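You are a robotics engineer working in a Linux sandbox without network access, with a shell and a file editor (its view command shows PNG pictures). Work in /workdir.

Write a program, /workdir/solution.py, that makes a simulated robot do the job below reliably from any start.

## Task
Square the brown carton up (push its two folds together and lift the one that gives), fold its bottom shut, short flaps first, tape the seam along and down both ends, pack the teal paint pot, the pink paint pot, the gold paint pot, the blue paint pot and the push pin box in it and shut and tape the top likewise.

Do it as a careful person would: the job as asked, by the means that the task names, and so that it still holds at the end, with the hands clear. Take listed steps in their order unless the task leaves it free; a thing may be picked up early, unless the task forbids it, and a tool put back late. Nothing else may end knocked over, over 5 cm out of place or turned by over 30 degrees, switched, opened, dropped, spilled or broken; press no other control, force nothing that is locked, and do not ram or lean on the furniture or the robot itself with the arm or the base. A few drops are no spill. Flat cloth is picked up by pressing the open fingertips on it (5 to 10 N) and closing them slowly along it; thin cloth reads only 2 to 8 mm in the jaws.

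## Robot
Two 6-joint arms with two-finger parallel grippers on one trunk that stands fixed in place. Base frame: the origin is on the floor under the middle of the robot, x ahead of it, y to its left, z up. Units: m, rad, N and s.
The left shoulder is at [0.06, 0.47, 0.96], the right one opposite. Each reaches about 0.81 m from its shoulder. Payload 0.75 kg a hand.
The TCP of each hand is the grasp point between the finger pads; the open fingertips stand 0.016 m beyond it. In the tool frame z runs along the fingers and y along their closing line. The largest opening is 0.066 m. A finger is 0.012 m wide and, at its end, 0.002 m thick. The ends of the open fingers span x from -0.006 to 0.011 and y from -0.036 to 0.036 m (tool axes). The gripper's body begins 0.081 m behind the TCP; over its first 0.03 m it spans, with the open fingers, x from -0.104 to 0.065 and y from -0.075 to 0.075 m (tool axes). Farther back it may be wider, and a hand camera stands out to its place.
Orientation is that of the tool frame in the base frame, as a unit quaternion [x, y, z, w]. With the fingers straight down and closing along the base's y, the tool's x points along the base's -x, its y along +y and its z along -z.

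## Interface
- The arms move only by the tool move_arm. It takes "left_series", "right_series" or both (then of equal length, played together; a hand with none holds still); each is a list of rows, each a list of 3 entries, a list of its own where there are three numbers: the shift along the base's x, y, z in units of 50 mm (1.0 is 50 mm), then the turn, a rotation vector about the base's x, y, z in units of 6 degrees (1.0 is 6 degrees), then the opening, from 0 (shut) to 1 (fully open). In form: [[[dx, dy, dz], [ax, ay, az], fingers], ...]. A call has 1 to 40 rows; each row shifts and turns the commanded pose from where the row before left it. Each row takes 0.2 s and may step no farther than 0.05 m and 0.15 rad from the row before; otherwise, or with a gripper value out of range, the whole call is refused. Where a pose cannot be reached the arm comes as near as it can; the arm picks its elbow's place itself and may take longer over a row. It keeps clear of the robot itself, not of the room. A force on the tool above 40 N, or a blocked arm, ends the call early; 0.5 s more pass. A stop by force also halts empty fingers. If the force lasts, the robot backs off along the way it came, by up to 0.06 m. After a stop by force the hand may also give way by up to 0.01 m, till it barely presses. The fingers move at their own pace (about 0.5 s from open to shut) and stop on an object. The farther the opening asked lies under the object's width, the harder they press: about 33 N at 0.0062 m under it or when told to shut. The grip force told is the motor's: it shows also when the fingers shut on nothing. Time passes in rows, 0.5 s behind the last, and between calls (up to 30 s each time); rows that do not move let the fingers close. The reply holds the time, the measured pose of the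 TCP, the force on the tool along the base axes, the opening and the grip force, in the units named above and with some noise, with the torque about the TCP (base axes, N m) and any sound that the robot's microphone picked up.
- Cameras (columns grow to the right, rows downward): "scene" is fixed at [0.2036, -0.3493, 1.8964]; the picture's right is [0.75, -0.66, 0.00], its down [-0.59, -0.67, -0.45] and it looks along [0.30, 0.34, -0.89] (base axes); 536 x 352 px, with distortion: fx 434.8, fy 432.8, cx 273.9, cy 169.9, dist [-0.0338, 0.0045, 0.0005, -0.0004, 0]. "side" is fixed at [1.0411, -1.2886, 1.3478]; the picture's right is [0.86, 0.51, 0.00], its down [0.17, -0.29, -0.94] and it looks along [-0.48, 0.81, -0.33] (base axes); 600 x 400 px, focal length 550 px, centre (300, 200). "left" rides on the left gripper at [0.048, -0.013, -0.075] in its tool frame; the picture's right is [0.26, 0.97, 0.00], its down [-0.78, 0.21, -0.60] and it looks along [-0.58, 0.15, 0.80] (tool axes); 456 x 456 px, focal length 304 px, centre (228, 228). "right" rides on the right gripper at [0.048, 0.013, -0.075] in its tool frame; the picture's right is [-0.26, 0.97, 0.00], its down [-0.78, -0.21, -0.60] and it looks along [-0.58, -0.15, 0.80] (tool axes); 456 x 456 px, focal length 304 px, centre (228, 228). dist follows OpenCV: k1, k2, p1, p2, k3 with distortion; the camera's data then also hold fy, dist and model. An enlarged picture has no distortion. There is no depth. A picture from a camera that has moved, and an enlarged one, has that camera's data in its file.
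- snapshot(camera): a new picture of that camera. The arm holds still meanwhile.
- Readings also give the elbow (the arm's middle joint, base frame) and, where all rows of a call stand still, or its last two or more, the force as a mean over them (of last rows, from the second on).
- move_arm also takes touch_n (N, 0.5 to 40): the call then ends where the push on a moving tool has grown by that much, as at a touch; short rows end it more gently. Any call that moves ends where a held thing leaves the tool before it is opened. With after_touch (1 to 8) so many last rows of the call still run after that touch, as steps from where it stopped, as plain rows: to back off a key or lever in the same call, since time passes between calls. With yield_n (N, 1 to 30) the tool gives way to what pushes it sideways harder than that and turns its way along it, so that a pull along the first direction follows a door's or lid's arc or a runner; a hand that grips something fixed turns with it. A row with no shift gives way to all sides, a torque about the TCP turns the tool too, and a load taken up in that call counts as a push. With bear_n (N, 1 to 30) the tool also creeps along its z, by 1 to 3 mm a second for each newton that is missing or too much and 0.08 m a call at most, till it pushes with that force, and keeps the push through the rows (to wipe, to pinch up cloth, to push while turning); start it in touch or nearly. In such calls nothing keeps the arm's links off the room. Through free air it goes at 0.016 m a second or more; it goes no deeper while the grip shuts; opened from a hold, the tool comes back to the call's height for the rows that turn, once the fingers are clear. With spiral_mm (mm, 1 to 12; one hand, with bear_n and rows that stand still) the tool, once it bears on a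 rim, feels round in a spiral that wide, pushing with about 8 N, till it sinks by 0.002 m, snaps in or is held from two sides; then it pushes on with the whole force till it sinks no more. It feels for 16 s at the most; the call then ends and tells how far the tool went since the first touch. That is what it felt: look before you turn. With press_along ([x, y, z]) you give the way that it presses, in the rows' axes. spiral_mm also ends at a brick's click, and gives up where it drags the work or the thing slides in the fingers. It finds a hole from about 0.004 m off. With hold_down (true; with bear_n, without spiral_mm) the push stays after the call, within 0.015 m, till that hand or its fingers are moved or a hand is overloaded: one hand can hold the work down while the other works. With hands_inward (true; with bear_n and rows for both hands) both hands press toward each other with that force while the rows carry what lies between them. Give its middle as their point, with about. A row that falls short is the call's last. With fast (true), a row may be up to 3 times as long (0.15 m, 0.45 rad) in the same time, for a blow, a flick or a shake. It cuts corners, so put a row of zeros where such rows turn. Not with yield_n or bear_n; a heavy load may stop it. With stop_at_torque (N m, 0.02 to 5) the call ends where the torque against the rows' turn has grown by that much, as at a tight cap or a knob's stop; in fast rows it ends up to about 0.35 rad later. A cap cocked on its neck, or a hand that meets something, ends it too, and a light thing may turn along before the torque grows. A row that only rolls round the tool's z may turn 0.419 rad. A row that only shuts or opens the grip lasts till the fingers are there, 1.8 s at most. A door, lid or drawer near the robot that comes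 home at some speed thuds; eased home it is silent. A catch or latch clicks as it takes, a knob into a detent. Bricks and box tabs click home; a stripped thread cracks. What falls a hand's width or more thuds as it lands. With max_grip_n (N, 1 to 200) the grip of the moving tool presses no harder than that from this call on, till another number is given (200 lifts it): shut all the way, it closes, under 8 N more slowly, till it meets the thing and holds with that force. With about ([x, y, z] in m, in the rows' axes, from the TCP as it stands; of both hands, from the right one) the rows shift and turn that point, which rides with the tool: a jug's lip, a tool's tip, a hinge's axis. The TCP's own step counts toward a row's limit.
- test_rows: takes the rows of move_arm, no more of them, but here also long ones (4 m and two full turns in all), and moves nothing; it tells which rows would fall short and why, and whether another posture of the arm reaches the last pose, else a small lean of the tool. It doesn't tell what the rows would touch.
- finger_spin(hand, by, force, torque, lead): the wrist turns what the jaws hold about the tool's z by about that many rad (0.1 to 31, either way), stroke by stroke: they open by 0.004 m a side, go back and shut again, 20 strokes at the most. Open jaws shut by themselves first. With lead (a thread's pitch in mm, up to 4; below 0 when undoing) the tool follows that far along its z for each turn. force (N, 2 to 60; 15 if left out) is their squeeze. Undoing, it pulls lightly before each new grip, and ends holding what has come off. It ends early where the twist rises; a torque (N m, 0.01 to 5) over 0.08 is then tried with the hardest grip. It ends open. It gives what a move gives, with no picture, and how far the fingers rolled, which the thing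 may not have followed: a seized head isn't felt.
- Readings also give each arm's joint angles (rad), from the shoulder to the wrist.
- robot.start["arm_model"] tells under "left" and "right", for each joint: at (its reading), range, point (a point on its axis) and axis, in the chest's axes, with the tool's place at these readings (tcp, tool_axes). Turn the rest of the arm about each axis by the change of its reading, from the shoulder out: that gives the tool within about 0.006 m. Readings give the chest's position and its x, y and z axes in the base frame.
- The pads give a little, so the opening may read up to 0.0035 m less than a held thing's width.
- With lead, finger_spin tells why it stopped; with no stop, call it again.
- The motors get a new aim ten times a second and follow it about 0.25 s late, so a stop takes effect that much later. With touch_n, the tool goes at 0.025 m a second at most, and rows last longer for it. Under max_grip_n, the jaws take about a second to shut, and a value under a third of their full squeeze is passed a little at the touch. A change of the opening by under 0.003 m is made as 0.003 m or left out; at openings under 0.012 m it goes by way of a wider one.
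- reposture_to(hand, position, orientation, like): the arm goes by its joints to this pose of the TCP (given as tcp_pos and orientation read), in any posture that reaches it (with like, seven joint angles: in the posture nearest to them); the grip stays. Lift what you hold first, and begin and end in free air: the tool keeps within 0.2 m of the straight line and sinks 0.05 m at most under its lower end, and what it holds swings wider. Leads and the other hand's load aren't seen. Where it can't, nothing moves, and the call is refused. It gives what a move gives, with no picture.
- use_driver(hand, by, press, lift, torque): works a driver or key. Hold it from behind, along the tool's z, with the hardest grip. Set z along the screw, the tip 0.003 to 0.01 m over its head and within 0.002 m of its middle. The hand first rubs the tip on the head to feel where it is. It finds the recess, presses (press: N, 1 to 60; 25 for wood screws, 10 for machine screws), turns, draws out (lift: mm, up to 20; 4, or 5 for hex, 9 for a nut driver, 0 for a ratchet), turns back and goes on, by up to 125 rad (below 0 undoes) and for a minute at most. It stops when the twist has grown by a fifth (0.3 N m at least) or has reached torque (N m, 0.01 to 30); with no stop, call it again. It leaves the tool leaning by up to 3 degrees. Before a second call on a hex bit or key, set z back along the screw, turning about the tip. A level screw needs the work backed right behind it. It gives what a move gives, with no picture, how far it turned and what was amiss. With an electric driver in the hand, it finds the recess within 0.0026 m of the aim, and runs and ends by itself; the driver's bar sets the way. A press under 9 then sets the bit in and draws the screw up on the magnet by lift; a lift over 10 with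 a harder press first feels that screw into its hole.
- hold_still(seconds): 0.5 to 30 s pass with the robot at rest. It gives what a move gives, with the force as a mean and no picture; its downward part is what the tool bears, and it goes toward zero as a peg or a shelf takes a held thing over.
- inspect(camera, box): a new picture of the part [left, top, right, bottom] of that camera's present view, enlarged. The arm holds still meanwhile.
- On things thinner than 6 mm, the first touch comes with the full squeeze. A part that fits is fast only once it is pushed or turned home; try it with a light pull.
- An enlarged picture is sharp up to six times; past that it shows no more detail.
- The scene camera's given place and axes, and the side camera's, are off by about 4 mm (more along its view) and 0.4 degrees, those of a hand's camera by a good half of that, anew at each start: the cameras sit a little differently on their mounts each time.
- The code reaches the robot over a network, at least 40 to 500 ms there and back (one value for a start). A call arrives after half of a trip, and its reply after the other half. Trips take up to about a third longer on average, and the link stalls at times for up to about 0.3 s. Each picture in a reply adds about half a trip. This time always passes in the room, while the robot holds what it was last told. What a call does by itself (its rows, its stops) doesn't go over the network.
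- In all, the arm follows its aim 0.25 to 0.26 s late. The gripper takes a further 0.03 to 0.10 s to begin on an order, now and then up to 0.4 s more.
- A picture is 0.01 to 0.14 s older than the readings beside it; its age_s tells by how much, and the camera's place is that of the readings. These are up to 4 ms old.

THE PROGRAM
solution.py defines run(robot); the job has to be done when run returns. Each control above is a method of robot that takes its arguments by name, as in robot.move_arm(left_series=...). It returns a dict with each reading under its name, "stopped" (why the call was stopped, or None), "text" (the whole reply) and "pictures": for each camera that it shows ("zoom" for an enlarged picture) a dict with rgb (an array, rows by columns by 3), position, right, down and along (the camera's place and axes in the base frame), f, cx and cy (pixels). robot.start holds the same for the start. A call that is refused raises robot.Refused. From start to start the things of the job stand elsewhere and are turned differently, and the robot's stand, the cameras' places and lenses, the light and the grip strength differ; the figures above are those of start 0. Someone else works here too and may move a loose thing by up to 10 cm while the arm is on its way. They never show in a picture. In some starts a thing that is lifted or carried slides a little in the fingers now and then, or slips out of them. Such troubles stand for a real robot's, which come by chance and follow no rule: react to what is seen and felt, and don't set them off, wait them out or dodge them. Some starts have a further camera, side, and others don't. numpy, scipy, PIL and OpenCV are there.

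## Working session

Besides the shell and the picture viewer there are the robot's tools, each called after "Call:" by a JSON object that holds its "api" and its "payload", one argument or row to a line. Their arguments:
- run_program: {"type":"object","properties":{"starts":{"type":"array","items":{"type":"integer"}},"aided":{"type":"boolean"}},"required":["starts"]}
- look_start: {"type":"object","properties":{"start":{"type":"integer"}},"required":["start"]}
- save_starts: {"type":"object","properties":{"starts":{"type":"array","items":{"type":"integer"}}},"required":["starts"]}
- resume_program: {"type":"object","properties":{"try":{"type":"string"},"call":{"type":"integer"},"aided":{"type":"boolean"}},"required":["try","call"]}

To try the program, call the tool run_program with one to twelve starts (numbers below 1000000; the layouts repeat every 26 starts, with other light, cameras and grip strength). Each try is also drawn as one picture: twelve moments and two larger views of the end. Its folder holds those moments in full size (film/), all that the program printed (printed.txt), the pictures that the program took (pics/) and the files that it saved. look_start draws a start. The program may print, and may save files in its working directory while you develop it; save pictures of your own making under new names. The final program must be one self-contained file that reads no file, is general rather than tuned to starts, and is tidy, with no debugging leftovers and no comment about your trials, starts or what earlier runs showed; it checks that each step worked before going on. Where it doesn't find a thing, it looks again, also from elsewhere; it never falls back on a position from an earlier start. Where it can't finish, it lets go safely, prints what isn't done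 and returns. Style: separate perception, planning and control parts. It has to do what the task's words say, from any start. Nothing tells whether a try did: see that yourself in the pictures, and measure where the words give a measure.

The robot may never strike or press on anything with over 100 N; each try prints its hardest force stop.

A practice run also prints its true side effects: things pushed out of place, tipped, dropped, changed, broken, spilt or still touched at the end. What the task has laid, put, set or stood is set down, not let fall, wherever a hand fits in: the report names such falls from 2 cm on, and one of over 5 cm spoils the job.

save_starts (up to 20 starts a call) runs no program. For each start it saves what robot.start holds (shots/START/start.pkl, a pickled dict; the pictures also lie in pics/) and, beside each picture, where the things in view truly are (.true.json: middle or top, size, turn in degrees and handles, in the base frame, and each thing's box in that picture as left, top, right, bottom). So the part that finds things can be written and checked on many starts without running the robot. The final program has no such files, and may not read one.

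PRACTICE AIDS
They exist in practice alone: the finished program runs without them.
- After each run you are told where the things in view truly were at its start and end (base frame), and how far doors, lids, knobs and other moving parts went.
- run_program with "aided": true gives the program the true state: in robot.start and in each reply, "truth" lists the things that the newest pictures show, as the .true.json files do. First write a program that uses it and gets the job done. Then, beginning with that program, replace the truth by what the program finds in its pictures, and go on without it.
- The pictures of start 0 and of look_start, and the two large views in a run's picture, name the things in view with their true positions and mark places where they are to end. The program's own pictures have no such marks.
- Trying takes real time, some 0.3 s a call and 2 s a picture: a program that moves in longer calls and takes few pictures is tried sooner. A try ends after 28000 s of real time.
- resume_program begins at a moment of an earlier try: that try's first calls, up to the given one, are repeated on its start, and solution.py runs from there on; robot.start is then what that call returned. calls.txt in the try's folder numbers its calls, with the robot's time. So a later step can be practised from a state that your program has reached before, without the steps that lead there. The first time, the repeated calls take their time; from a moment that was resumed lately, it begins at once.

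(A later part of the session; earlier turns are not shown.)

```bash
cd /workdir; wc -l src/*.py dev/harness.py dev/t6.py; cat tools/b.sh; cat tools/l.sh; cat dev/t6.py; cat dev/harness.py
```

```text
   263 src/a_geometry.py
   134 src/b_things.py
   187 src/c_vision.py
   109 src/d_finding.py
   214 src/e_planning.py
   260 src/f_steps.py
   228 src/g_control.py
   164 src/h_worker.py
    86 src/i_items.py
   303 src/j_job.py
    98 dev/harness.py
     4 dev/t6.py
  2050 total
#!/bin/bash
# build a development version: b.sh trialfile
cd /workdir; cat src/*.py dev/harness.py dev/$1.py > solution.py; python3 -m py_compile solution.py && python3 -m pyflakes solution.py 2>/dev/null | grep -v redefinition; true
#!/bin/bash
# l.sh [run] : log of a run (default: newest)
d=$(ls -d /workdir/runs/${1:-}* | tail -1); echo $d; cut -c1-${2:-230} $d/log.txt
RESUME=('089_start4','steered')
def trial(job):
    DRAW[0]=1
    job.fold_long_flaps(); checkpoint(job,'long')


# ---------------------------------------------------------------- development harness
import builtins, glob, io, pickle, time, traceback
np.set_printoptions(precision=3, suppress=True, linewidth=200)
CALLS = [0]; TRUE = {}; REC = []; JOB = [None]
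def print(*a):
    with open('log.txt', 'a') as f: builtins.print(f'#{CALLS[0]}', *a, file=f)
def mm(v): return ' '.join(f'{x*1e3:.1f}' for x in np.ravel(v))
def dg(v): return ' '.join(f'{math.degrees(x):.1f}' for x in np.ravel(v))
def angles():
    t = TRUE.get('brown carton inside', {})
    return 'TRUE ' + ' '.join(n.split()[2][0] + n.split()[3][0].upper() + f"={t['now']:.0f}" for n, t in sorted(TRUE.items()) if 'now' in t and t['fresh'] and abs(t['now']) > 1 and 'back wall' not in n)
class Spy:
    def __init__(s, r): s._r = r; s.start = r.start; s.Refused = r.Refused
    def __getattr__(s, n):
        f = getattr(s._r, n)
        def g(**kw):
            CALLS[0] += 1; r = f(**kw)
            if 'truth' in r:
                for t in TRUE.values(): t['fresh'] = False
                TRUE.update({t['name']: {**t, 'fresh': True} for t in r['truth']})
            ex = [l for l in r['text'].split('\n') if l.startswith('heard')]
            if ex or r.get('stopped'): print('   ', n, ex, r.get('stopped'))
            if n == 'move_arm' and JOB[0]:
                for a in JOB[0].arms:
                    if a.hand + '_series' in kw:
                        a.read(r); REC.append((CALLS[0], a.hand, a.goal, a.q, a.nominal.joints([a.aim])[0], a.heading, a.push, a.force, r[a.hand + '_wrist_torque'], len(kw[a.hand + '_series'])))
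                        if VERBOSE[0]:
                            g = a.target.gap_to(a.pose)
                            print('     ', a.hand[0], 'p', ' '.join(f'{x*1e3:.0f}' for x in a.pose.p), '| off', mm(g[:3]), '|', dg(g[3:]), '| push', a.push.round(0), 'F', a.force.round(0), 'w', mm(a.width))
                if VERBOSE[0] > 1: print('     ', angles())
            return r
        return g
VERBOSE = [0]
class P(pickle.Pickler):
    def persistent_id(s, o):
        if isinstance(o, Spy): return 'robot'
        if isinstance(o, type) and globals().get(o.__name__) is o: return o.__name__
class U(pickle.Unpickler):
    def persistent_load(s, i): return s.robot if i == 'robot' else globals()[i]
def checkpoint(job, tag):
    with open(f'cp_{tag}_{CALLS[0]}.pkl', 'wb') as f: P(f).dump((job, TRUE))
    print('== checkpoint', tag, '|', angles())
def restore(robot, run, tag):
    f = sorted(glob.glob(f'/workdir/runs/{run}*/cp_{tag}_*.pkl'))[0]
    u = U(open(f, 'rb')); u.robot = robot; job, t = u.load(); TRUE.update(t); CALLS[0] = int(f.split('_')[-1][:-4]); return job
TNAME = {GUN: 'red tape gun', CARTON: 'brown carton', LEAFLET: 'carton leaflet'}
def compare(thing):
    t = TRUE.get(TNAME.get(thing.name, thing.name))
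    if thing.name == CARTON:
        fl = ' '.join(w[0] + 'TB'[e > 0] + f'={math.degrees(a):.0f}' for (w, e), a in sorted(thing.flaps.items()) if abs(a) > .02)
        f = thing.wall_frame('front')
        return f'EST corner {dg(thing.corner)} {fl} front {mm(f.p)} yaw {dg(f.yaw)} | {angles()} front {t and (t["centre"], t["yaw"], t["tilt"])}'
    return f'EST {thing.name} {mm(thing.pose.p)} yaw {dg(thing.pose.yaw)} TRUE {t and (t["centre"], t["yaw"], t["tilt"], t["fresh"])}'
_measure = measure
def measure(views, thing, *a, **k):
    out, fit = _measure(views, thing, *a, **k)
    print('   measure', f'share {fit.share:.2f} of {fit.seen}', compare(out))
    if DRAW[0]:
        for i, v in enumerate(views):
            im = np.clip(v.rgb[..., ::-1] * 300, 0, 255).astype('uint8').copy()
            o = Outline(v, v.pose, Boxes(out.boxes() + [Box(b.name, b.pose, b.half, None, b.drum) for b in a[0]]))
            if len(o.index):
                for p, inner, d, c in zip(o.pixels, o.inner, *o.search(v, np.full(len(o.index), 4.))):
                    cv2.circle(im, tuple(int(round(x * 8)) for x in p), 10, ((255, 128, 0) if inner else (0, 255, 0)) if abs(d) < 2 and c > .15 else (0, 0, 255), -1, cv2.LINE_AA, 3)
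            cv2.imwrite(f'fit_{CALLS[0]:03d}_{thing.name[:4]}{i}.png', im)
    return out, fit
DRAW = [1]
def side(job, point, radius, cam='side'):
    P0 = job.rig.pics.get(cam)
    if P0 is None: return
    v = View(P0, camera_pose(P0)); px, d = v.project(vec(*point)); k = radius * v.focal / d
    job.rig.robot.inspect(camera=cam, box=[int(x) for x in (*np.clip(px - k, 0, v.size - 20), *np.clip(px + k, 20, v.size))])
def run(robot):
    robot = Spy(robot); t0 = time.process_time()
    if RESUME: job = restore(robot, *RESUME)
    else:
        job = Job(robot); job.rig.pics = {k: v for k, v in robot.start['pictures'].items() if k in ('side', 'scene')}
    JOB[0] = job
    try: trial(job)
    except Exception: print(traceback.format_exc())
    print('end, cpu', round(time.process_time() - t0, 1), angles()); pickle.dump(REC, open('rec.pkl', 'wb'))
angles_ = angles
side_ = side
def gun_truth(G0):
    from scipy.optimize import least_squares
    t = TRUE['red tape gun']; c = vec(*t['centre']); hd = vec(*t['handles'][0]) - c
    def res(v):
        G = turn(v) @ G0
        return np.r_[(G @ [-.0931, -.0176, 0] - hd) / .0006, (math.degrees(math.acos(np.clip(G[2, 2], -1, 1))) - t['tilt']) / .4, wrap(math.atan2(G[1, 0], G[0, 0]) - rad(t['yaw'])) * math.hypot(G[0, 0], G[1, 0]) / .006, v * .5]
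    return Pose(c, turn(least_squares(res, np.zeros(3)).x) @ G0)
def gun_true_(job, seam=None):
    if not TRUE.get('red tape gun', {}).get('fresh'): return ''
    est = job.right.pose @ job.hold; g = gun_truth(est.R); h = g.inverse() @ job.right.pose
    out = f'| hold {mm(h.p)} rot {dg(rotvec_of(h.R @ np.diag([1., -1, -1])))}'
    if seam: out = f'| TRUE roller {mm(seam.frame.inverse()(g(ROLLER)))} psi {dg(math.atan2(-g.R[:, 0] @ seam.frame.R[:, 0], -g.R[2, 0]))} ' + out + ' ' + str(TRUE.get('brown carton', {}).get('centre'))
    return out
```

```bash
cd /workdir; cat src/j_job.py
```

```text
# ======================================================================================
# Control: the steps of the job
# ======================================================================================

ALL_FLAPS = {(wall, end): 0.06 for wall in WALLS for end in (BOTTOM, TOP)}


class Job(Handler):

    @property
    def carton(self):
        return self.world[CARTON]

    def make_room(self):
        start = self.carton.wall_frame("front")
        gap = start.gap_to(flat_carton(*FLAT_PLACE, self.world.table).wall_frame("front"))
        swept = [cuboid((-0.105, -0.01, -0.124), (0.255, 0.1, 0.124), frame=start.moved(gap * share)) for share in (0.1, 0.4, 0.7, 1)]
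        self.clear_space(WORK_SPACE + swept)

    def lay_straight(self):
        """Slides the flat carton to where both hands get at its folds."""
        goal = flat_carton(*FLAT_PLACE, self.world.table)

        def done():
            gap = self.carton.pose.gap_to(goal.pose)
            return np.linalg.norm(gap[:2]) < 0.02 and abs(gap[5]) < rad(4)

        def slide():
            ways = self.approach(CARTON, lambda: self.plan_both(
                lambda hand: sliding_ways(self.carton, goal, hand), 0, ["table"], [CARTON]), 0)
            self.rig.follow({arm: way[:1] for arm, way in ways.items()})
            self.rig.press({arm: -UP * 6 for arm in ways})
            self.rig.follow({arm: way[1:-1] for arm, way in ways.items()}, 0.008)
            self.rig.press({arm: NO_PUSH for arm in ways})
            self.rig.follow({arm: way[-1:] for arm, way in ways.items()})
            self.world.put(goal)
            self.look_again(CARTON, *self.arms)

        self.persist("laying the carton straight", done, slide)

    def open_out(self):
        """Pushes the two folds together and lifts the one that gives."""
        slants = itertools.cycle(np.radians((39, 34, 42)))

        def squeeze():
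            self.lay_straight()
            slant = next(slants)
            ways = self.approach(CARTON, lambda: self.plan_both(
                lambda hand: [(0, fold_way(self.carton, hand, slant))], FOLD_OPENING, ["table"], [CARTON], EITHER_ROLL[:1]), FOLD_OPENING)
            flat, across = self.carton, self.carton.wall_frame("front").R[:, 0]
            self.rig.follow({arm: way[:1] for arm, way in ways.items()}, 0.012)
            self.rig.follow({arm: way[1:2] for arm, way in ways.items()}, 0.004, pushes={arm: -UP * 2 for arm in ways})
            self.rig.press({self.left: -UP * 7})
            went = level(self.rig.bear({self.right: -across * 5 - UP * 2})[self.right])
            self.rig.press({self.left: across * 9 - UP * 7, self.right: -across * 9 - UP})
            print("z", mm([arm.pose.p[2] for arm in ways]), mm([arm.target.p[2] for arm in ways]), mm(went))
            ways[self.right] = [pose.shifted(went) for pose in ways[self.right]]
            for reached, corner in enumerate(SQUARING[1:], 2):
                force = np.interp(corner, (rad(16), rad(42)), (15, 3))
                self.rig.follow({arm: [way[reached]] for arm, way in ways.items()}, 0.005,
                                pushes={self.left: across * force - UP * 7, self.right: -across * force})
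                span = np.linalg.norm(self.right.pose.p - self.left.pose.p) - np.linalg.norm(self.right.target.p - self.left.target.p)
                print("span", dg(corner), mm(span), TRUE.get("brown carton left wall",{}).get("now"))
                if rad(20) < corner < rad(50) and not -0.016 < span < 0.007:
                    break
            self.rig.wait(2)
            self.rig.follow({arm: way[reached:0:-1][:5] for arm, way in ways.items()}, pushes={arm: NO_PUSH for arm in ways})
            self.rig.follow({self.left: [self.left.target.shifted(UP * 0.03 - across * 0.03)],
                             self.right: [self.right.target.shifted(UP * 0.01 + across * 0.05)]})
            self.world.put(flat.changed(corner=rad(32)))
            self.look_again(CARTON, *self.arms, corner=0.15, or_else=[flat])

        self.persist("opening the carton out", lambda: self.carton.corner > rad(22), squeeze, 5)

    def stand_up(self):
        """Lifts the carton by its upper bottom flap and stands it on its open top."""
        def lift():
            self.park(self.left)
            pinch, lifted, over, landing, end, clear = self.approach(CARTON, lambda: {
                self.right: self.plan(self.right, raising_ways(self.carton), RAISE_OPENING, without=[CARTON])}, RAISE_OPENING)[self.right]
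            lying = self.carton
            self.rig.follow({self.right: [pinch]})
            self.right.opening = 0
            self.rig.follow({self.right: [pinch, lifted]}, 0.03)
            self.rig.wait(3)
            self.rig.follow({self.right: [over]})
            self.rig.follow({self.right: [landing, end]}, 0.006)
            self.rig.grip({self.right: PINCH_OPENING})
            self.rig.follow({self.right: [clear]})
            self.world.put(standing_carton(*STAND_PLACE, self.world.table, HUNG_CORNER))
            self.look_again(CARTON, self.right, corner=0.2, flaps=ALL_FLAPS, or_else=[lying])

        self.persist("standing the carton up", lambda: self.carton.pose.R[2, 2] > 0.9, lift)

    def steer(self, walls, place, bends=()):
        """Takes the carton by two opposite upright flaps, bends it to some corner angles and carries it to a place."""
        def plan():
            cartons = carried(self.carton, place, bends)
            return self.plan_both(lambda hand: steering_ways(cartons, wall_for(cartons[-1], walls, hand)), PINCH_OPENING, without=[CARTON])

        ways = self.approach(CARTON, plan, PINCH_OPENING, corner=0.05, flaps=ALL_FLAPS)
        self.rig.follow({arm: way[:1] for arm, way in ways.items()})
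        self.rig.grip({arm: 0 for arm in ways})
        self.rig.follow({arm: way[1:-1] for arm, way in ways.items()}, 0.012, 0.06)
        self.rig.grip({arm: PINCH_OPENING for arm in ways})
        self.rig.follow({arm: way[-1:] for arm, way in ways.items()})
        self.world.put(carried(self.carton, place, bends)[-1])
        self.look_again(CARTON, *self.arms, corner=0.12, flaps=ALL_FLAPS)

    def push_flaps(self, ways, pushes, steps):
        """Drives hands through some steps of their ways, each pushing along its own row of directions."""
        for i in steps:
            lag = self.rig.drive({arm: ways[arm][i] for arm in pushes}, {arm: pushes[arm][i] for arm in pushes}, 12)
            print(i, mm(lag), [round(float(np.linalg.norm(a.push)), 1) for a in self.arms], angles_(), TRUE.get("brown carton", {}).get("centre"))
            if lag > 0.02:
                raise Trouble("the flaps jam")

    def let_spring(self, ways, farthest):
        """Takes the hands back along their ways, and sees how far the flaps, which were bent so far, have sprung back."""
        side_(self, self.carton.pose.p + UP * .05, .2)
        self.rig.press({arm: NO_PUSH for arm in ways})
        count = min(map(len, ways.values())) * 2 // 3
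        self.rig.follow({arm: way[::-1][:count] + [way[-count].shifted(UP * 0.07)] for arm, way in ways.items()})
        end = self.carton.upper_end
        self.world.put(self.carton.changed(flaps={(wall, end): sprung_back(angle) for wall, angle in farthest.items()}))
        self.look_again(CARTON, *self.arms, corner=0.03, flaps={(wall, end): 0.25 for wall in WALLS})

    def fold_pair(self, walls, farthest):
        """Pushes two opposite upper flaps at once, inward or outward as far as an angle."""
        moving = [(wall, self.carton.upper_end) for wall in walls]
        angles = folding_angles(self.carton, walls, farthest)
        ways = self.approach(CARTON, lambda: self.plan_both(
            lambda hand: folding_ways(self.carton, wall_for(self.carton, walls, hand), angles), 0, walls, moving),
            0, corner=0.03, flaps={flap: 0.1 for flap in moving})
        self.rig.follow({arm: way[:1] for arm, way in ways.items()}, 0.012)
        pushes = {arm: folding_pushes(self.carton, wall_for(self.carton, walls, arm.hand), angles) for arm in ways}
        self.push_flaps(ways, pushes, range(1, len(angles)))
        self.let_spring(ways, {wall: farthest for wall in walls})

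    def press_shut(self, arm, wall, bracing):
        """Pushes an upper long flap shut with one hand, and gives its way. The other hand keeps its place, pushing along `bracing`."""
        flap, other = (wall, self.carton.upper_end), self.rig.other(arm)
        angles = folding_angles(self.carton, [wall], np.pi / 2)
        way = self.approach(CARTON, lambda: {arm: self.plan(
            arm, folding_ways(self.carton, wall, angles), 0, WALLS, [(each, flap[1]) for each in SHORT_WALLS + (wall,)], other.balls)},
            0, flaps={flap: 0.2})[arm]
        self.rig.follow({arm: way[:1]}, 0.012)
        pushes = {arm: folding_pushes(self.carton, wall, angles)}
        if bracing is not None:
            pushes[other] = [bracing] * len(way)
        self.push_flaps({arm: way, other: [other.target] * len(way)}, pushes, range(1, len(way)))
        self.world.put(self.carton.changed(flaps={flap: np.pi / 2}))
        return way

    def fold_long_flaps(self):
        """The left hand rolls one long flap over while the right holds the short ones down; then both are pressed shut."""
        end, left, right = self.carton.upper_end, self.left, self.right
        first, second = (wall_for(self.carton, LONG_WALLS, hand) for hand in HANDS)
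        moving = [(wall, end) for wall in SHORT_WALLS + (first,)]

        def plan():
            angles = np.linspace(self.carton.flaps[first, end], ROLLED, 7)
            return self.plan_both(lambda hand: rolling_ways(self.carton, first, angles) if hand == "left"
                                  else holding_ways(self.carton, second, len(angles)), (ROLL_OPENING, FULL_OPENING), SHORT_WALLS, moving)

        ways = self.approach(CARTON, plan, (ROLL_OPENING, FULL_OPENING), corner=0.03, flaps={(wall, end): 0.1 for wall in WALLS})
        self.rig.follow({left: ways[left][:1]}, 0.012)
        self.rig.grip({left: 0})
        self.rig.drive({right: ways[right][0]}, {right: -UP}, 8)
        self.rig.follow({left: ways[left][1:-1]}, 0.006)
        print(angles_(), TRUE.get("brown carton", {}).get("centre"))
        side_(self, self.carton.pose.p + UP * .05, .2)
        self.rig.follow({right: ways[right][-1:]}, pushes={right: NO_PUSH})
        self.world.put(self.carton.changed(flaps={**dict.fromkeys(moving, rad(88)), (first, end): ROLLED}))
        ways[right] = self.press_shut(right, second, self.carton.wall_frame(first).R[:, 1])
        self.rig.press({left: NO_PUSH, right: -UP * 14})
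        self.rig.grip({left: ROLL_OPENING / 2})
        self.rig.follow({left: ways[left][-1:]})
        self.world.put(self.carton.changed(flaps={(first, end): sprung_back(ROLLED)}))
        ways[left] = self.press_shut(left, first, None)
        self.rig.press({arm: -UP * 10 for arm in ways}, 8)
        self.let_spring(ways, dict.fromkeys(LONG_WALLS, np.pi / 2))

    # Taping

    def take_gun(self):
        """Grips the gun's handle lightly, so that the gun swings nose down as it is raised, and then firmly."""
        arm = self.right
        way = self.approach(GUN, lambda: {arm: self.plan(
            arm, raising_gun_ways(self.world[GUN]), GUN_OPENING, ["table"], [GUN], rolls=AS_GIVEN)}, GUN_OPENING)[arm]
        self.rig.follow({arm: way[:1]}, 0.012)
        self.rig.press({arm: -UP * 3})
        self.rig.grip({arm: 0}, 10)
        self.check_hold(arm, GUN)
        self.rig.follow({arm: way[1:-1]}, 0.012, pushes={arm: UP * 2})
        self.rig.grip({arm: 0})
        self.gun_place = self.world.things.pop(GUN).pose
        self.hold_gun(way[-2].inverse() @ on_its_nose(self.gun_place, GUN_TILT))
        self.rig.follow({arm: way[-1:]}, 0.012, pushes={arm: NO_PUSH})
        self.look_at_gun()

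    def hold_gun(self, hold):
        arm, self.hold = self.right, hold
        arm.load, arm.weight, arm.centre, arm.contact = filling(Thing(GUN, hold).boxes()), GUN_WEIGHT, hold(GUN_CENTRE), hold(ROLLER)

    def look_at_gun(self, *arms):
        """Measures how the gun lies in the right hand."""
        arm = self.right
        self.check_hold(arm, GUN)
        gun = Thing(GUN, arm.pose @ self.hold)
        views = [self.rig.hand_view(each) for each in (arm, *arms)] + [self.rig.scene_view(gun.pose.p, 0.22)]
        gun, fit = measure(views, gun, self.world.boxes(), gun.slips_in(arm.pose, 0.008, 0.1))
        if fit.share < 0.4:
            raise Trouble("the gun does not lie in the hand as it should")
        self.hold_gun(arm.pose.inverse() @ gun.pose)

    def return_gun(self):
        """Sets the gun's nose down where it lay and lets it swing flat."""
        arm = self.right
        way = best_way(self.room(arm, touching=["table"]).carrying(NO_LOAD), lowering_gun_ways(self.gun_place, self.hold), arm.goal, rolls=AS_GIVEN)
        if way is None:
            raise Trouble("the gun cannot be put back")
        self.travel(arm, way[0])
        self.rig.follow({arm: way[1:2]}, 0.008)
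        self.check_hold(arm, GUN)
        arm.unload()
        self.rig.grip({arm: 0}, 10)
        self.rig.follow({arm: way[2:-1]}, 0.012)
        self.rig.grip({arm: GUN_OPENING})
        self.rig.follow({arm: way[-1:]})
        self.world.put(Thing(GUN, self.gun_place))
        self.look_again(GUN, arm)

    def gun_balls(self, seam, places):
        """The balls that the right arm and the gun fill at some places of the seam."""
        q = self.right.linkage.joints([seam.gun_at(place) @ self.hold.inverse() for place in places])
        if not joint_margin(q).min() > 0:
            raise Trouble("the gun cannot be led along the seam")
        middles, radii = self.right.linkage.balls(q, self.right.width, self.right.load)
        return middles.reshape(-1, 3), np.tile(radii, len(q))

    def roll_tape(self, seam, until):
        """Presses the roller on, step by step from where it is found to be, and draws it as far as a place of the seam."""
        arm, across = self.right, seam.frame.R[:, 1]
        pull, aside = 2.0, arm.push @ across
        for _ in range(60):
            place = seam.nearest(arm.pose(arm.contact))
            print("tape", mm(place), mm(seam.frame.inverse()(arm.pose(arm.contact))), round(pull, 1), round(aside, 1), mm(arm.width), gun_true_(self, seam))
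            if place > until - 0.003:
                return
            self.check_hold(arm, GUN)
            ahead = min(place + (0.007 if seam.is_near_edge(place) else 0.016), until + 0.003)
            _, outward, onward = seam.at((place + ahead) / 2)
            self.rig.follow({arm: [seam.gun_at(ahead) @ self.hold.inverse()]}, 0.008,
                            pushes={arm: onward * pull + across * aside - outward * ROLLER_PRESS})
            pull = np.clip(pull + 0.5 * arm.missing(onward)[1], -3, 10)
            aside = np.clip(aside + 0.6 * arm.missing(across)[1], -4, 4)
        raise Trouble("the gun sticks")

    def tape_stroke(self):
        """Holds the flaps shut with the left hand and draws the tape up the far end, along the seam and down the near end."""
        left, right, end = self.left, self.right, self.carton.upper_end
        flaps = [(wall, end) for wall in WALLS]
        seam = Seam(self.carton)
        self.travel(right, seam.gun_at(Seam.START, 0.045).shifted(UP * 0.02) @ self.hold.inverse())
        astride = self.approach(CARTON, lambda: {left: self.plan(
            left, astride_ways(Seam(self.carton)), FULL_OPENING, WALLS, flaps, self.gun_balls(Seam(self.carton), (Seam.START, -0.12, Seam.CAUGHT)))},
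            FULL_OPENING, flaps=dict.fromkeys(flaps, 0.1))[left]
        self.rig.follow({left: astride}, 0.008, pushes={left: -UP * 8})
        self.rig.press({left: -UP * HOLD_DOWN})
        self.world.put(self.carton.changed(flaps=dict.fromkeys(flaps, np.pi / 2)))
        seam = Seam(self.look_again(CARTON, left, corner=0.02))
        self.look_at_gun()
        self.rig.follow({right: [seam.gun_at(Seam.START, 0.012) @ self.hold.inverse()]}, 0.01)
        self.rig.settle(right)
        self.rig.sounds.clear()
        self.rig.follow({right: [seam.gun_at(Seam.START) @ self.hold.inverse()]}, 0.002, pushes={right: -seam.frame.R[:, 0] * ROLLER_PRESS})
        side_(self, self.carton.pose.p + UP * .05, .2)
        self.roll_tape(seam, Seam.CAUGHT)
        side_(self, self.carton.pose.p + UP * .05, .2)

        self.rig.press({left: NO_PUSH})
        self.rig.follow({left: [backed(left.target, 0.04)]})
        way = self.plan(left, side_hold_ways(seam), 0, WALLS, flaps, self.gun_balls(seam, np.linspace(Seam.CAUGHT, Seam.END, 8)))
        self.travel(left, way[0], 0)
        self.rig.follow({left: way[1:]}, 0.008)
        self.rig.press({left: -UP * HOLD_DOWN})
        seam = Seam(self.look_again(CARTON, left))
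        self.roll_tape(seam, Seam.END)
        side_(self, self.carton.pose.p + UP * .05, .2)
        for pitch in degrees(-55, -19, 7):
            self.rig.follow({right: [seam.gun_at(Seam.END, 0, pitch) @ self.hold.inverse()]}, 0.008, pushes={right: seam.frame.R[:, 0] * ROLLER_PRESS})
            print("cut", dg(pitch), mm(seam.frame.inverse()(right.pose(right.contact))), gun_true_(self, seam))
            if any("snap" in sound for sound in self.rig.sounds):
                break
        self.rig.press({right: NO_PUSH})
        away = seam.gun_at(Seam.END, 0.03, pitch) @ self.hold.inverse()
        self.rig.follow({right: [away, away.shifted(UP * 0.09)]}, 0.01)
        self.rig.press({left: NO_PUSH})
        self.rig.follow({left: way[:1]})
        side_(self, self.carton.pose.p + UP * .05, .2)
```

```bash
cd /workdir; cat src/a_geometry.py src/b_things.py
```

```text
import copy
import itertools
import math
from math import radians as rad

import cv2
import numpy as np
from scipy.spatial.transform import Rotation

# ======================================================================================
# Geometry
# ======================================================================================

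EX, EY, UP = np.eye(3)
HANDS = ("left", "right")


class Trouble(Exception):
    """A step did not work, or cannot be done."""


def vec(*numbers):
    return np.array(numbers, float)


def degrees(*span):
    return np.radians(np.arange(*span))


def unit(v):
    return np.asarray(v, float) / np.linalg.norm(v)


def level(v):
    """The horizontal part of a vector."""
    return vec(v[0], v[1], 0.0)


def heading(azimuth):
    return vec(math.cos(azimuth), math.sin(azimuth), 0)


def wrap(angle):
    return (angle + np.pi) % (2 * np.pi) - np.pi


def turn(rotvec):
    """Rotation matrix of a rotation vector."""
    return cv2.Rodrigues(np.asarray(rotvec, float))[0]


def rotvec_of(matrix):
    return Rotation.from_matrix(matrix).as_rotvec()


def turn_about(axis, angles):
    """Rotation matrices about the x, y or z axis (0, 1, 2) for an array of angles."""
    angles = np.asarray(angles, float)
    i, j = (axis + 1) % 3, (axis + 2) % 3
    out = np.zeros(angles.shape + (3, 3))
    out[..., axis, axis] = 1
    out[..., i, i] = out[..., j, j] = np.cos(angles)
    out[..., j, i] = np.sin(angles)
    out[..., i, j] = -np.sin(angles)
    return out


def tool_axes(fingers, closing):
    """Tool orientation with the fingers along one way, closing as nearly as can be along another."""
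    z = unit(fingers)
    y = unit(closing - z * (closing @ z))
    return np.column_stack([np.cross(y, z), y, z])


class Pose:
    """A position p and an orientation R. `a @ b` chains poses, `a(points)` maps points."""

    def __init__(self, p=(0, 0, 0), R=np.eye(3)):
        self.p, self.R = np.array(p, float), np.array(R, float)

    @staticmethod
    def on_level(x, y, z, yaw):
        return Pose((x, y, z), turn_about(2, yaw))

    @property
    def yaw(self):
        return math.atan2(self.R[1, 0], self.R[0, 0])

    def __matmul__(self, other):
        return Pose(self(other.p), self.R @ other.R)

    def __call__(self, points):
        return np.asarray(points, float) @ self.R.T + self.p

    def inverse(self):
        return Pose(-self.R.T @ self.p, self.R.T)

    def shifted(self, by):
        return Pose(self.p + by, self.R)

    def turned(self, rotvec, about=None):
        about = self.p if about is None else about
        R = turn(rotvec)
        return Pose(about + R @ (self.p - about), R @ self.R)

    def gap_to(self, other):
        """The shift and the rotation vector that lead from this pose to the other, as six numbers."""
        return np.r_[other.p - self.p, rotvec_of(other.R @ self.R.T)]

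    def moved(self, gap):
        return Pose(self.p + gap[:3], turn(gap[3:]) @ self.R)


class Box:
    """A cuboid, or the drum round its z axis: the pose of its middle, its half sizes and its colour's name."""

    def __init__(self, name, pose, half, colour=None, drum=False):
        self.name, self.pose, self.half, self.colour, self.drum = name, pose, np.array(half, float), colour, drum

    @staticmethod
    def between(name, frame, low, high, colour=None, drum=False):
        low, high = np.array(low, float), np.array(high, float)
        return Box(name, Pose(frame((low + high) / 2), frame.R), np.abs(high - low) / 2, colour, drum)


class Boxes:
    """Many cuboids, for distances and lines of sight."""

    def __init__(self, boxes):
        self.list = list(boxes)
        self.p = np.array([b.pose.p for b in self.list]).reshape(-1, 3)
        self.R = np.array([b.pose.R for b in self.list]).reshape(-1, 3, 3)
        self.half = np.array([b.half for b in self.list]).reshape(-1, 3)
        self.drum = np.array([b.drum for b in self.list], bool)

    def local(self, points):
        """The points in each box's own frame: (..., boxes, 3)."""
        flat = points.reshape(-1, 3) @ self.R.transpose(1, 0, 2).reshape(3, -1)
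        return flat.reshape(points.shape[:-1] + (-1, 3)) - np.einsum("bi,bij->bj", self.p, self.R)

    def distance(self, points):
        """Signed distance from each point to each box: (..., boxes)."""
        over = np.abs(self.local(points))
        over[..., self.drum, 0] = np.hypot(over[..., self.drum, 0], over[..., self.drum, 1])
        over[..., self.drum, 1] = -1
        over -= self.half
        outside = np.maximum(over, 0)
        return np.sqrt(np.einsum("...i,...i", outside, outside)) + np.minimum(over.max(-1), 0)

    def pierced(self, eye, points):
        """Where each line from the eye through a point enters each box, as a share of the way (inf: nowhere)."""
        start = self.local(eye)
        way = self.local(points) - start
        way[np.abs(way) < 1e-9] = 1e-9
        a, b = (-self.half - start) / way, (self.half - start) / way
        enter, leave = np.minimum(a, b), np.maximum(a, b)
        from_axis, flat = start[self.drum, :2], way[..., self.drum, :2]
        middle = -(from_axis * flat).sum(-1) / (flat ** 2).sum(-1)
        spare = self.half[self.drum, 0] ** 2 - ((from_axis + middle[..., None] * flat) ** 2).sum(-1)
        chord = np.sqrt(np.maximum(spare, 0) / (flat ** 2).sum(-1))
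        enter[..., self.drum, :2], leave[..., self.drum, :2] = (middle - chord)[..., None], (middle + chord)[..., None]
        enter, leave = enter.max(-1), leave.min(-1)
        return np.where((enter < leave) & (leave > 0), enter, np.inf)


# ======================================================================================
# The robot's build
# ======================================================================================

SHOULDER = {"left": vec(0.06, 0.47, 0.96), "right": vec(0.06, -0.47, 0.96)}
UPPER_ARM, FOREARM, HAND_LENGTH = vec(0.06, 0, 0.30), 0.30, 0.20
JOINT_AXES = (2, 1, 1, 2, 1, 2)
SAFE_LOW, SAFE_HIGH = vec(-2.0, -1.5, 0.42, -3.0, 0.25, -3.02), vec(2.0, 1.17, 2.75, 3.0, 2.15, 3.02)
FULL_OPENING = 0.066
FINGERTIP = 0.015
DECK = Box.between("deck", Pose(), (-0.35, -0.8, 0.75), (0.18, 0.8, 0.833))


def finger_balls(opening):
    """Balls (x, y, z, radius) in the tool frame that fill the two fingers."""
    balls = []
    for depth in (0.003, 0.012, 0.024, 0.038, 0.054, 0.070, 0.086):
        radius = min(max(0.002, 0.001 + 0.21 * depth), 0.015)
        across = min(0.006 + 0.34 * depth, 0.030) - radius
        for side, x in itertools.product((-1, 1), (-across, 0, across)):
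            balls.append((x + 0.002, side * (opening / 2 + radius * 0.8), FINGERTIP - depth, radius))
    return np.array(balls)


FINGER_BALLS = len(finger_balls(0))
PALM_BALLS = np.array(
    [(x, y, -0.093, 0.016) for x in (-0.022, 0.016) for y in np.linspace(-0.062, 0.062, 6)]
    + [(0, 0, -0.128, 0.038), (0, 0, -0.165, 0.036), (0, 0, -0.2, 0.04), (0.048, 0, -0.087, 0.02)]
    + [(-0.088, y, z, 0.026) for y in (-0.007, 0.007) for z in (-0.114, -0.128)] + [(-0.05, 0, -0.14, 0.024)])
FOREARM_BALLS = np.array([(0, 0, 0.05 * (i + 1), r) for i, r in enumerate((0.05, 0.035, 0.035, 0.046, 0.048))])
UPPER_ARM_BALLS = np.array([(0, 0, z, 0.045) for z in (0.08, 0.15, 0.22, 0.29)] + [(0.06, 0, 0.3, 0.065)])
NO_LOAD = np.zeros((0, 4))


def joint_margin(q):
    """How far the joints keep inside their range, and from the stretched arm and the straight wrist."""
    return np.minimum(q - SAFE_LOW, SAFE_HIGH - q).min(-1)


class Linkage:
    """One arm's geometry. `error` holds how far its joints' zeros (6), its shoulder (3) and its camera (6) are off."""

    DOUBT = np.r_[0.012, 0.008, 0.008, 0.04, 0.025, 0.04, [0.004] * 3, [0.0025] * 3, [0.004] * 3]

    def __init__(self, hand, error=np.zeros(15)):
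        self.zero, self.shoulder, self.camera_error = error[:6], SHOULDER[hand] + error[6:9], error[9:]

    def chain(self, q):
        """For joint readings (..., 6): the orientation behind each joint, and the elbow, the wrist and the TCP."""
        q = q + self.zero
        frames = list(itertools.accumulate((turn_about(a, q[..., i]) for i, a in enumerate(JOINT_AXES)), np.matmul))
        elbow = self.shoulder + frames[1] @ UPPER_ARM
        wrist = elbow + frames[2][..., 2] * FOREARM
        return frames, elbow, wrist, wrist + frames[5][..., 2] * HAND_LENGTH

    def pose(self, q):
        frames, _, _, tcp = self.chain(q)
        return Pose(tcp, frames[5])

    def joints(self, poses):
        """Joint readings (n, 6) for poses, elbow up and wrist bent the usual way; NaN where out of reach."""
        R = np.array([pose.R for pose in poses])
        x, y, z = (np.array([pose.p for pose in poses]) - R[..., 2] * HAND_LENGTH - self.shoulder).T
        upper, crank = math.hypot(UPPER_ARM[0], UPPER_ARM[2]), math.atan2(UPPER_ARM[0], UPPER_ARM[2])
        cosine = (x * x + y * y + z * z - upper ** 2 - FOREARM ** 2) / (2 * upper * FOREARM)
        bend = np.arccos(np.where(np.abs(cosine) <= 1, cosine, np.nan))
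        waist = np.arctan2(y, x)
        lift = np.arctan2(np.hypot(x, y), z) - np.arctan2(FOREARM * np.sin(bend), upper + FOREARM * cosine)
        M = np.swapaxes(turn_about(2, waist) @ turn_about(1, lift + bend), -1, -2) @ R
        return wrap(np.column_stack([waist, lift - crank, bend + crank, np.arctan2(M[:, 1, 2], M[:, 0, 2]),
                                     np.arccos(np.clip(M[:, 2, 2], -1, 1)), np.arctan2(M[:, 2, 1], -M[:, 2, 0])]) - self.zero)

    def track(self, poses):
        """Joint readings along a row of poses, or None where the arm cannot follow it in one sweep."""
        q = self.joints(poses)
        return q if joint_margin(q).min() >= 0 and np.abs(np.diff(q, axis=0)).max(initial=0) < 2.5 else None

    def balls(self, q, opening, load=NO_LOAD):
        """Middles (..., n, 3) and radii (n) of balls that fill the fingers, a load, the palm and the arm, in order."""
        frames, elbow, _, tcp = self.chain(q)
        parts = [(np.vstack([finger_balls(opening), load, PALM_BALLS]), frames[5], tcp),
                 (FOREARM_BALLS, frames[2], elbow), (UPPER_ARM_BALLS, frames[1], self.shoulder)]
        middles = [balls[:, :3] @ np.swapaxes(R, -1, -2) + origin[..., None, :] for balls, R, origin in parts]
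        return np.concatenate(middles, -2), np.concatenate([balls[:, 3] for balls, _, _ in parts])

    def torques(self, q, force, place=None, joints=6):
        """The torques about the first so many joints of a force that acts at a place, or at the TCP."""
        frames, elbow, wrist, tcp = self.chain(q)
        levers = (tcp if place is None else place) - np.array([self.shoulder, self.shoulder, elbow, wrist, wrist, wrist])
        axes = np.array([frame[:, axis] for frame, axis in zip(frames, JOINT_AXES)])
        return (axes * np.cross(levers, force)).sum(1) * (np.arange(6) < joints)

    def sag(self, q):
        """How far the soft joints give under the arm's own weight."""
        _, elbow, wrist, tcp = self.chain(q)
        weights = ((7.8, 0.7 * elbow + 0.3 * self.shoulder, 2), (7.2, 0.37 * elbow + 0.63 * wrist, 3),
                   (6.4, 0.55 * wrist + 0.45 * tcp, 5))
        return sum(self.torques(q, -UP * newtons, *where) for newtons, *where in weights) * (0, 0.0029, 0.0029, 0.017, 0.009, 0)


# ======================================================================================
# The things of the job
# ======================================================================================

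USUAL_TABLE = 0.74                  # a first guess of the table's height
BOARD = 0.0034                      # thickness of the card
HALF_LENGTH, HALF_WIDTH = 0.105, 0.075
LONG_HINGE, SHORT_HINGE = 0.048, 0.044
FLAP, SLOT = 0.076, 0.003
WALLS = ("front", "right", "back", "left")
LONG_WALLS, SHORT_WALLS = ("front", "back"), ("left", "right")
BOTTOM, TOP = 1, -1

POTS = ("teal paint pot", "pink paint pot", "gold paint pot", "blue paint pot")
PINS, GUN, LEAFLET, CARTON = "push pin box", "tape gun", "leaflet", "carton"
ITEMS = POTS + (PINS,)
GUN_MIDDLE, ROLLER, ROLLER_RADIUS = 0.029, vec(0.1415, -0.0505, 0), 0.012
LEAN = Pose(R=turn_about(1, 0.49))


def drum(x, y, radius, low, high, colour=None):
    return Box.between(None, Pose(), (x - radius, y - radius, low), (x + radius, y + radius, high), colour, True)


def cuboid(low, high, colour=None, frame=Pose()):
    return Box.between(None, frame, low, high, colour)


SHAPES = {name: [drum(0, 0, 0.0255, 0.027, 0.0395, name.split()[0]), drum(0, 0, 0.024, 0, 0.027)] for name in POTS}
SHAPES[PINS] = [cuboid((-0.025, -0.0375, 0), (0.025, 0.0375, 0.034), "purple")]
SHAPES[GUN] = [cuboid((-0.154, -0.030, -0.016), (-0.0226, -0.008, 0.016), "red"),
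               drum(0.0373, 0.0102, 0.0525, -0.023, 0.025, "tape"), drum(0.0373, 0.0102, 0.034, 0.024, 0.028, "hub"),
               drum(*ROLLER[:2], ROLLER_RADIUS, -0.025, 0.025), cuboid((-0.025, -0.055, -GUN_MIDDLE), (0.14, 0.0, -0.025))]
SHAPES[LEAFLET] = [cuboid((0, -0.21, 0), (0.002, 0.21, 0.1), "print", LEAN),
                   cuboid((0, -0.21, 0.1), (0.002, 0.21, 0.304), None, LEAN),
                   cuboid((0.004, -0.21, 0), (0.06, 0.21, 0.25), None, LEAN), cuboid((0.1, -0.21, 0), (0.193, 0.21, 0.17))]


class Thing:
    """A loose thing of one of the known shapes."""

    def __init__(self, name, pose):
        self.name, self.pose = name, pose

    def changed(self, pose):
        return Thing(self.name, pose)

    def slid(self, x, y, angle):
        return self.changed(self.pose.moved(vec(x, y, 0, 0, 0, angle)))

    def slips(self, shift, angle):
        """The ways, as rows of six numbers, in which its pose may be off if it has slid and turned on the table."""
        return np.diag([shift, shift, 0, 0, 0, angle])[[0, 1] if self.name in POTS else [0, 1, 5]]

    def slips_in(self, tool, shift, angle):
        """The like for a thing between the fingers."""
        shifts = [np.r_[axis * by, 0, 0, 0] for axis, by in zip(tool.R.T, (shift, 0.002, shift))]
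        return np.array(shifts + [np.r_[np.cross(axis, self.pose.p - tool.p), axis] * by for axis, by in zip(tool.R.T, (0.03, angle, 0.03))])

    def boxes(self):
        return [Box(self.name, self.pose @ part.pose, part.half, part.colour, part.drum) for part in SHAPES[self.name]]


class Carton(Thing):
    """Four walls and eight flaps. Its frame lies in its middle, x along the long walls, z from top to bottom.

    `corner` is the angle between the front and the left wall; a flap's angle is 0 in line with its wall
    and a right angle when shut. Flaps are named (wall, end), the end being BOTTOM or TOP.
    """

    def __init__(self, pose, corner, flaps=None):
        super().__init__(CARTON, pose)
        self.corner = corner
        self.flaps = dict(flaps or {(wall, end): 0.0 for wall in WALLS for end in (-1, 1)})

    def changed(self, pose=None, corner=None, flaps=None):
        """Lying, it keeps its front wall on the table when its corner changes."""
        pose, corner = pose or self.pose, self.corner if corner is None else corner
        if abs(pose.R[2, 2]) < 0.5:
            pose = pose @ Pose((heading(corner) - heading(self.corner)) * HALF_WIDTH)
        return Carton(pose, corner, {**self.flaps, **(flaps or {})})

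    @property
    def upper_end(self):
        return BOTTOM if self.pose.R[2, 2] > 0 else TOP

    def wall_frame(self, wall):
        """In the middle of a wall's inner face: x along it, y inward, z toward the bottom."""
        slant = heading(self.corner)
        middle, yaw = {"front": (-slant * HALF_WIDTH, 0), "back": (slant * HALF_WIDTH, np.pi),
                           "right": (EX * HALF_LENGTH, self.corner),
                           "left": (-EX * HALF_LENGTH, self.corner + np.pi)}[wall]
        return self.pose @ Pose.on_level(*middle, yaw)

    def flap_frame(self, wall, end, angle=None):
        """In the middle of a flap's hinge: x along the hinge, y toward its inner face, `end` * z along the flap."""
        angle = self.flaps[wall, end] if angle is None else angle
        hinge = LONG_HINGE if wall in LONG_WALLS else SHORT_HINGE
        return self.wall_frame(wall) @ Pose((0, -BOARD / 2, end * hinge), turn_about(0, -end * angle))

    def boxes(self):
        out = []
        for wall in WALLS:
            half, hinge = (HALF_LENGTH, LONG_HINGE) if wall in LONG_WALLS else (HALF_WIDTH, SHORT_HINGE)
            out.append(Box.between(wall, self.wall_frame(wall), (-half, -BOARD, -hinge), (half, 0, hinge), "card"))
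            for end in (-1, 1):
                out.append(Box.between((wall, end), self.flap_frame(wall, end), (SLOT - half, -BOARD / 2, 0),
                                       (half - SLOT, BOARD / 2, end * FLAP), "card"))
        return out


def sprung_back(angle):
    """The angle that a crease keeps after it was bent so far."""
    return math.copysign(0.65 * max(abs(angle) - rad(11), 0), angle)


def flat_carton(x, y, yaw, table, corner=rad(2)):
    """The carton lying on its front wall, whose middle is at x, y; yaw is the way from its left to its right fold."""
    front = Pose.on_level(x, y, table + BOARD, yaw) @ Pose(R=turn_about(0, np.pi / 2))
    return Carton(front @ Pose(heading(corner) * HALF_WIDTH), corner)


def as_delivered(name, table):
    """A thing in the state in which it awaits the robot, put at the origin."""
    if name == CARTON:
        return flat_carton(0, 0, rad(-90), table)
    return Thing(name, Pose((0, 0, table + GUN_MIDDLE * (name == GUN))))


def standing_carton(x, y, yaw, table, corner=np.pi / 2):
    """The carton standing bottom up on its open top flaps."""
    return Carton(Pose.on_level(x, y, table + LONG_HINGE + FLAP, yaw), corner)
```

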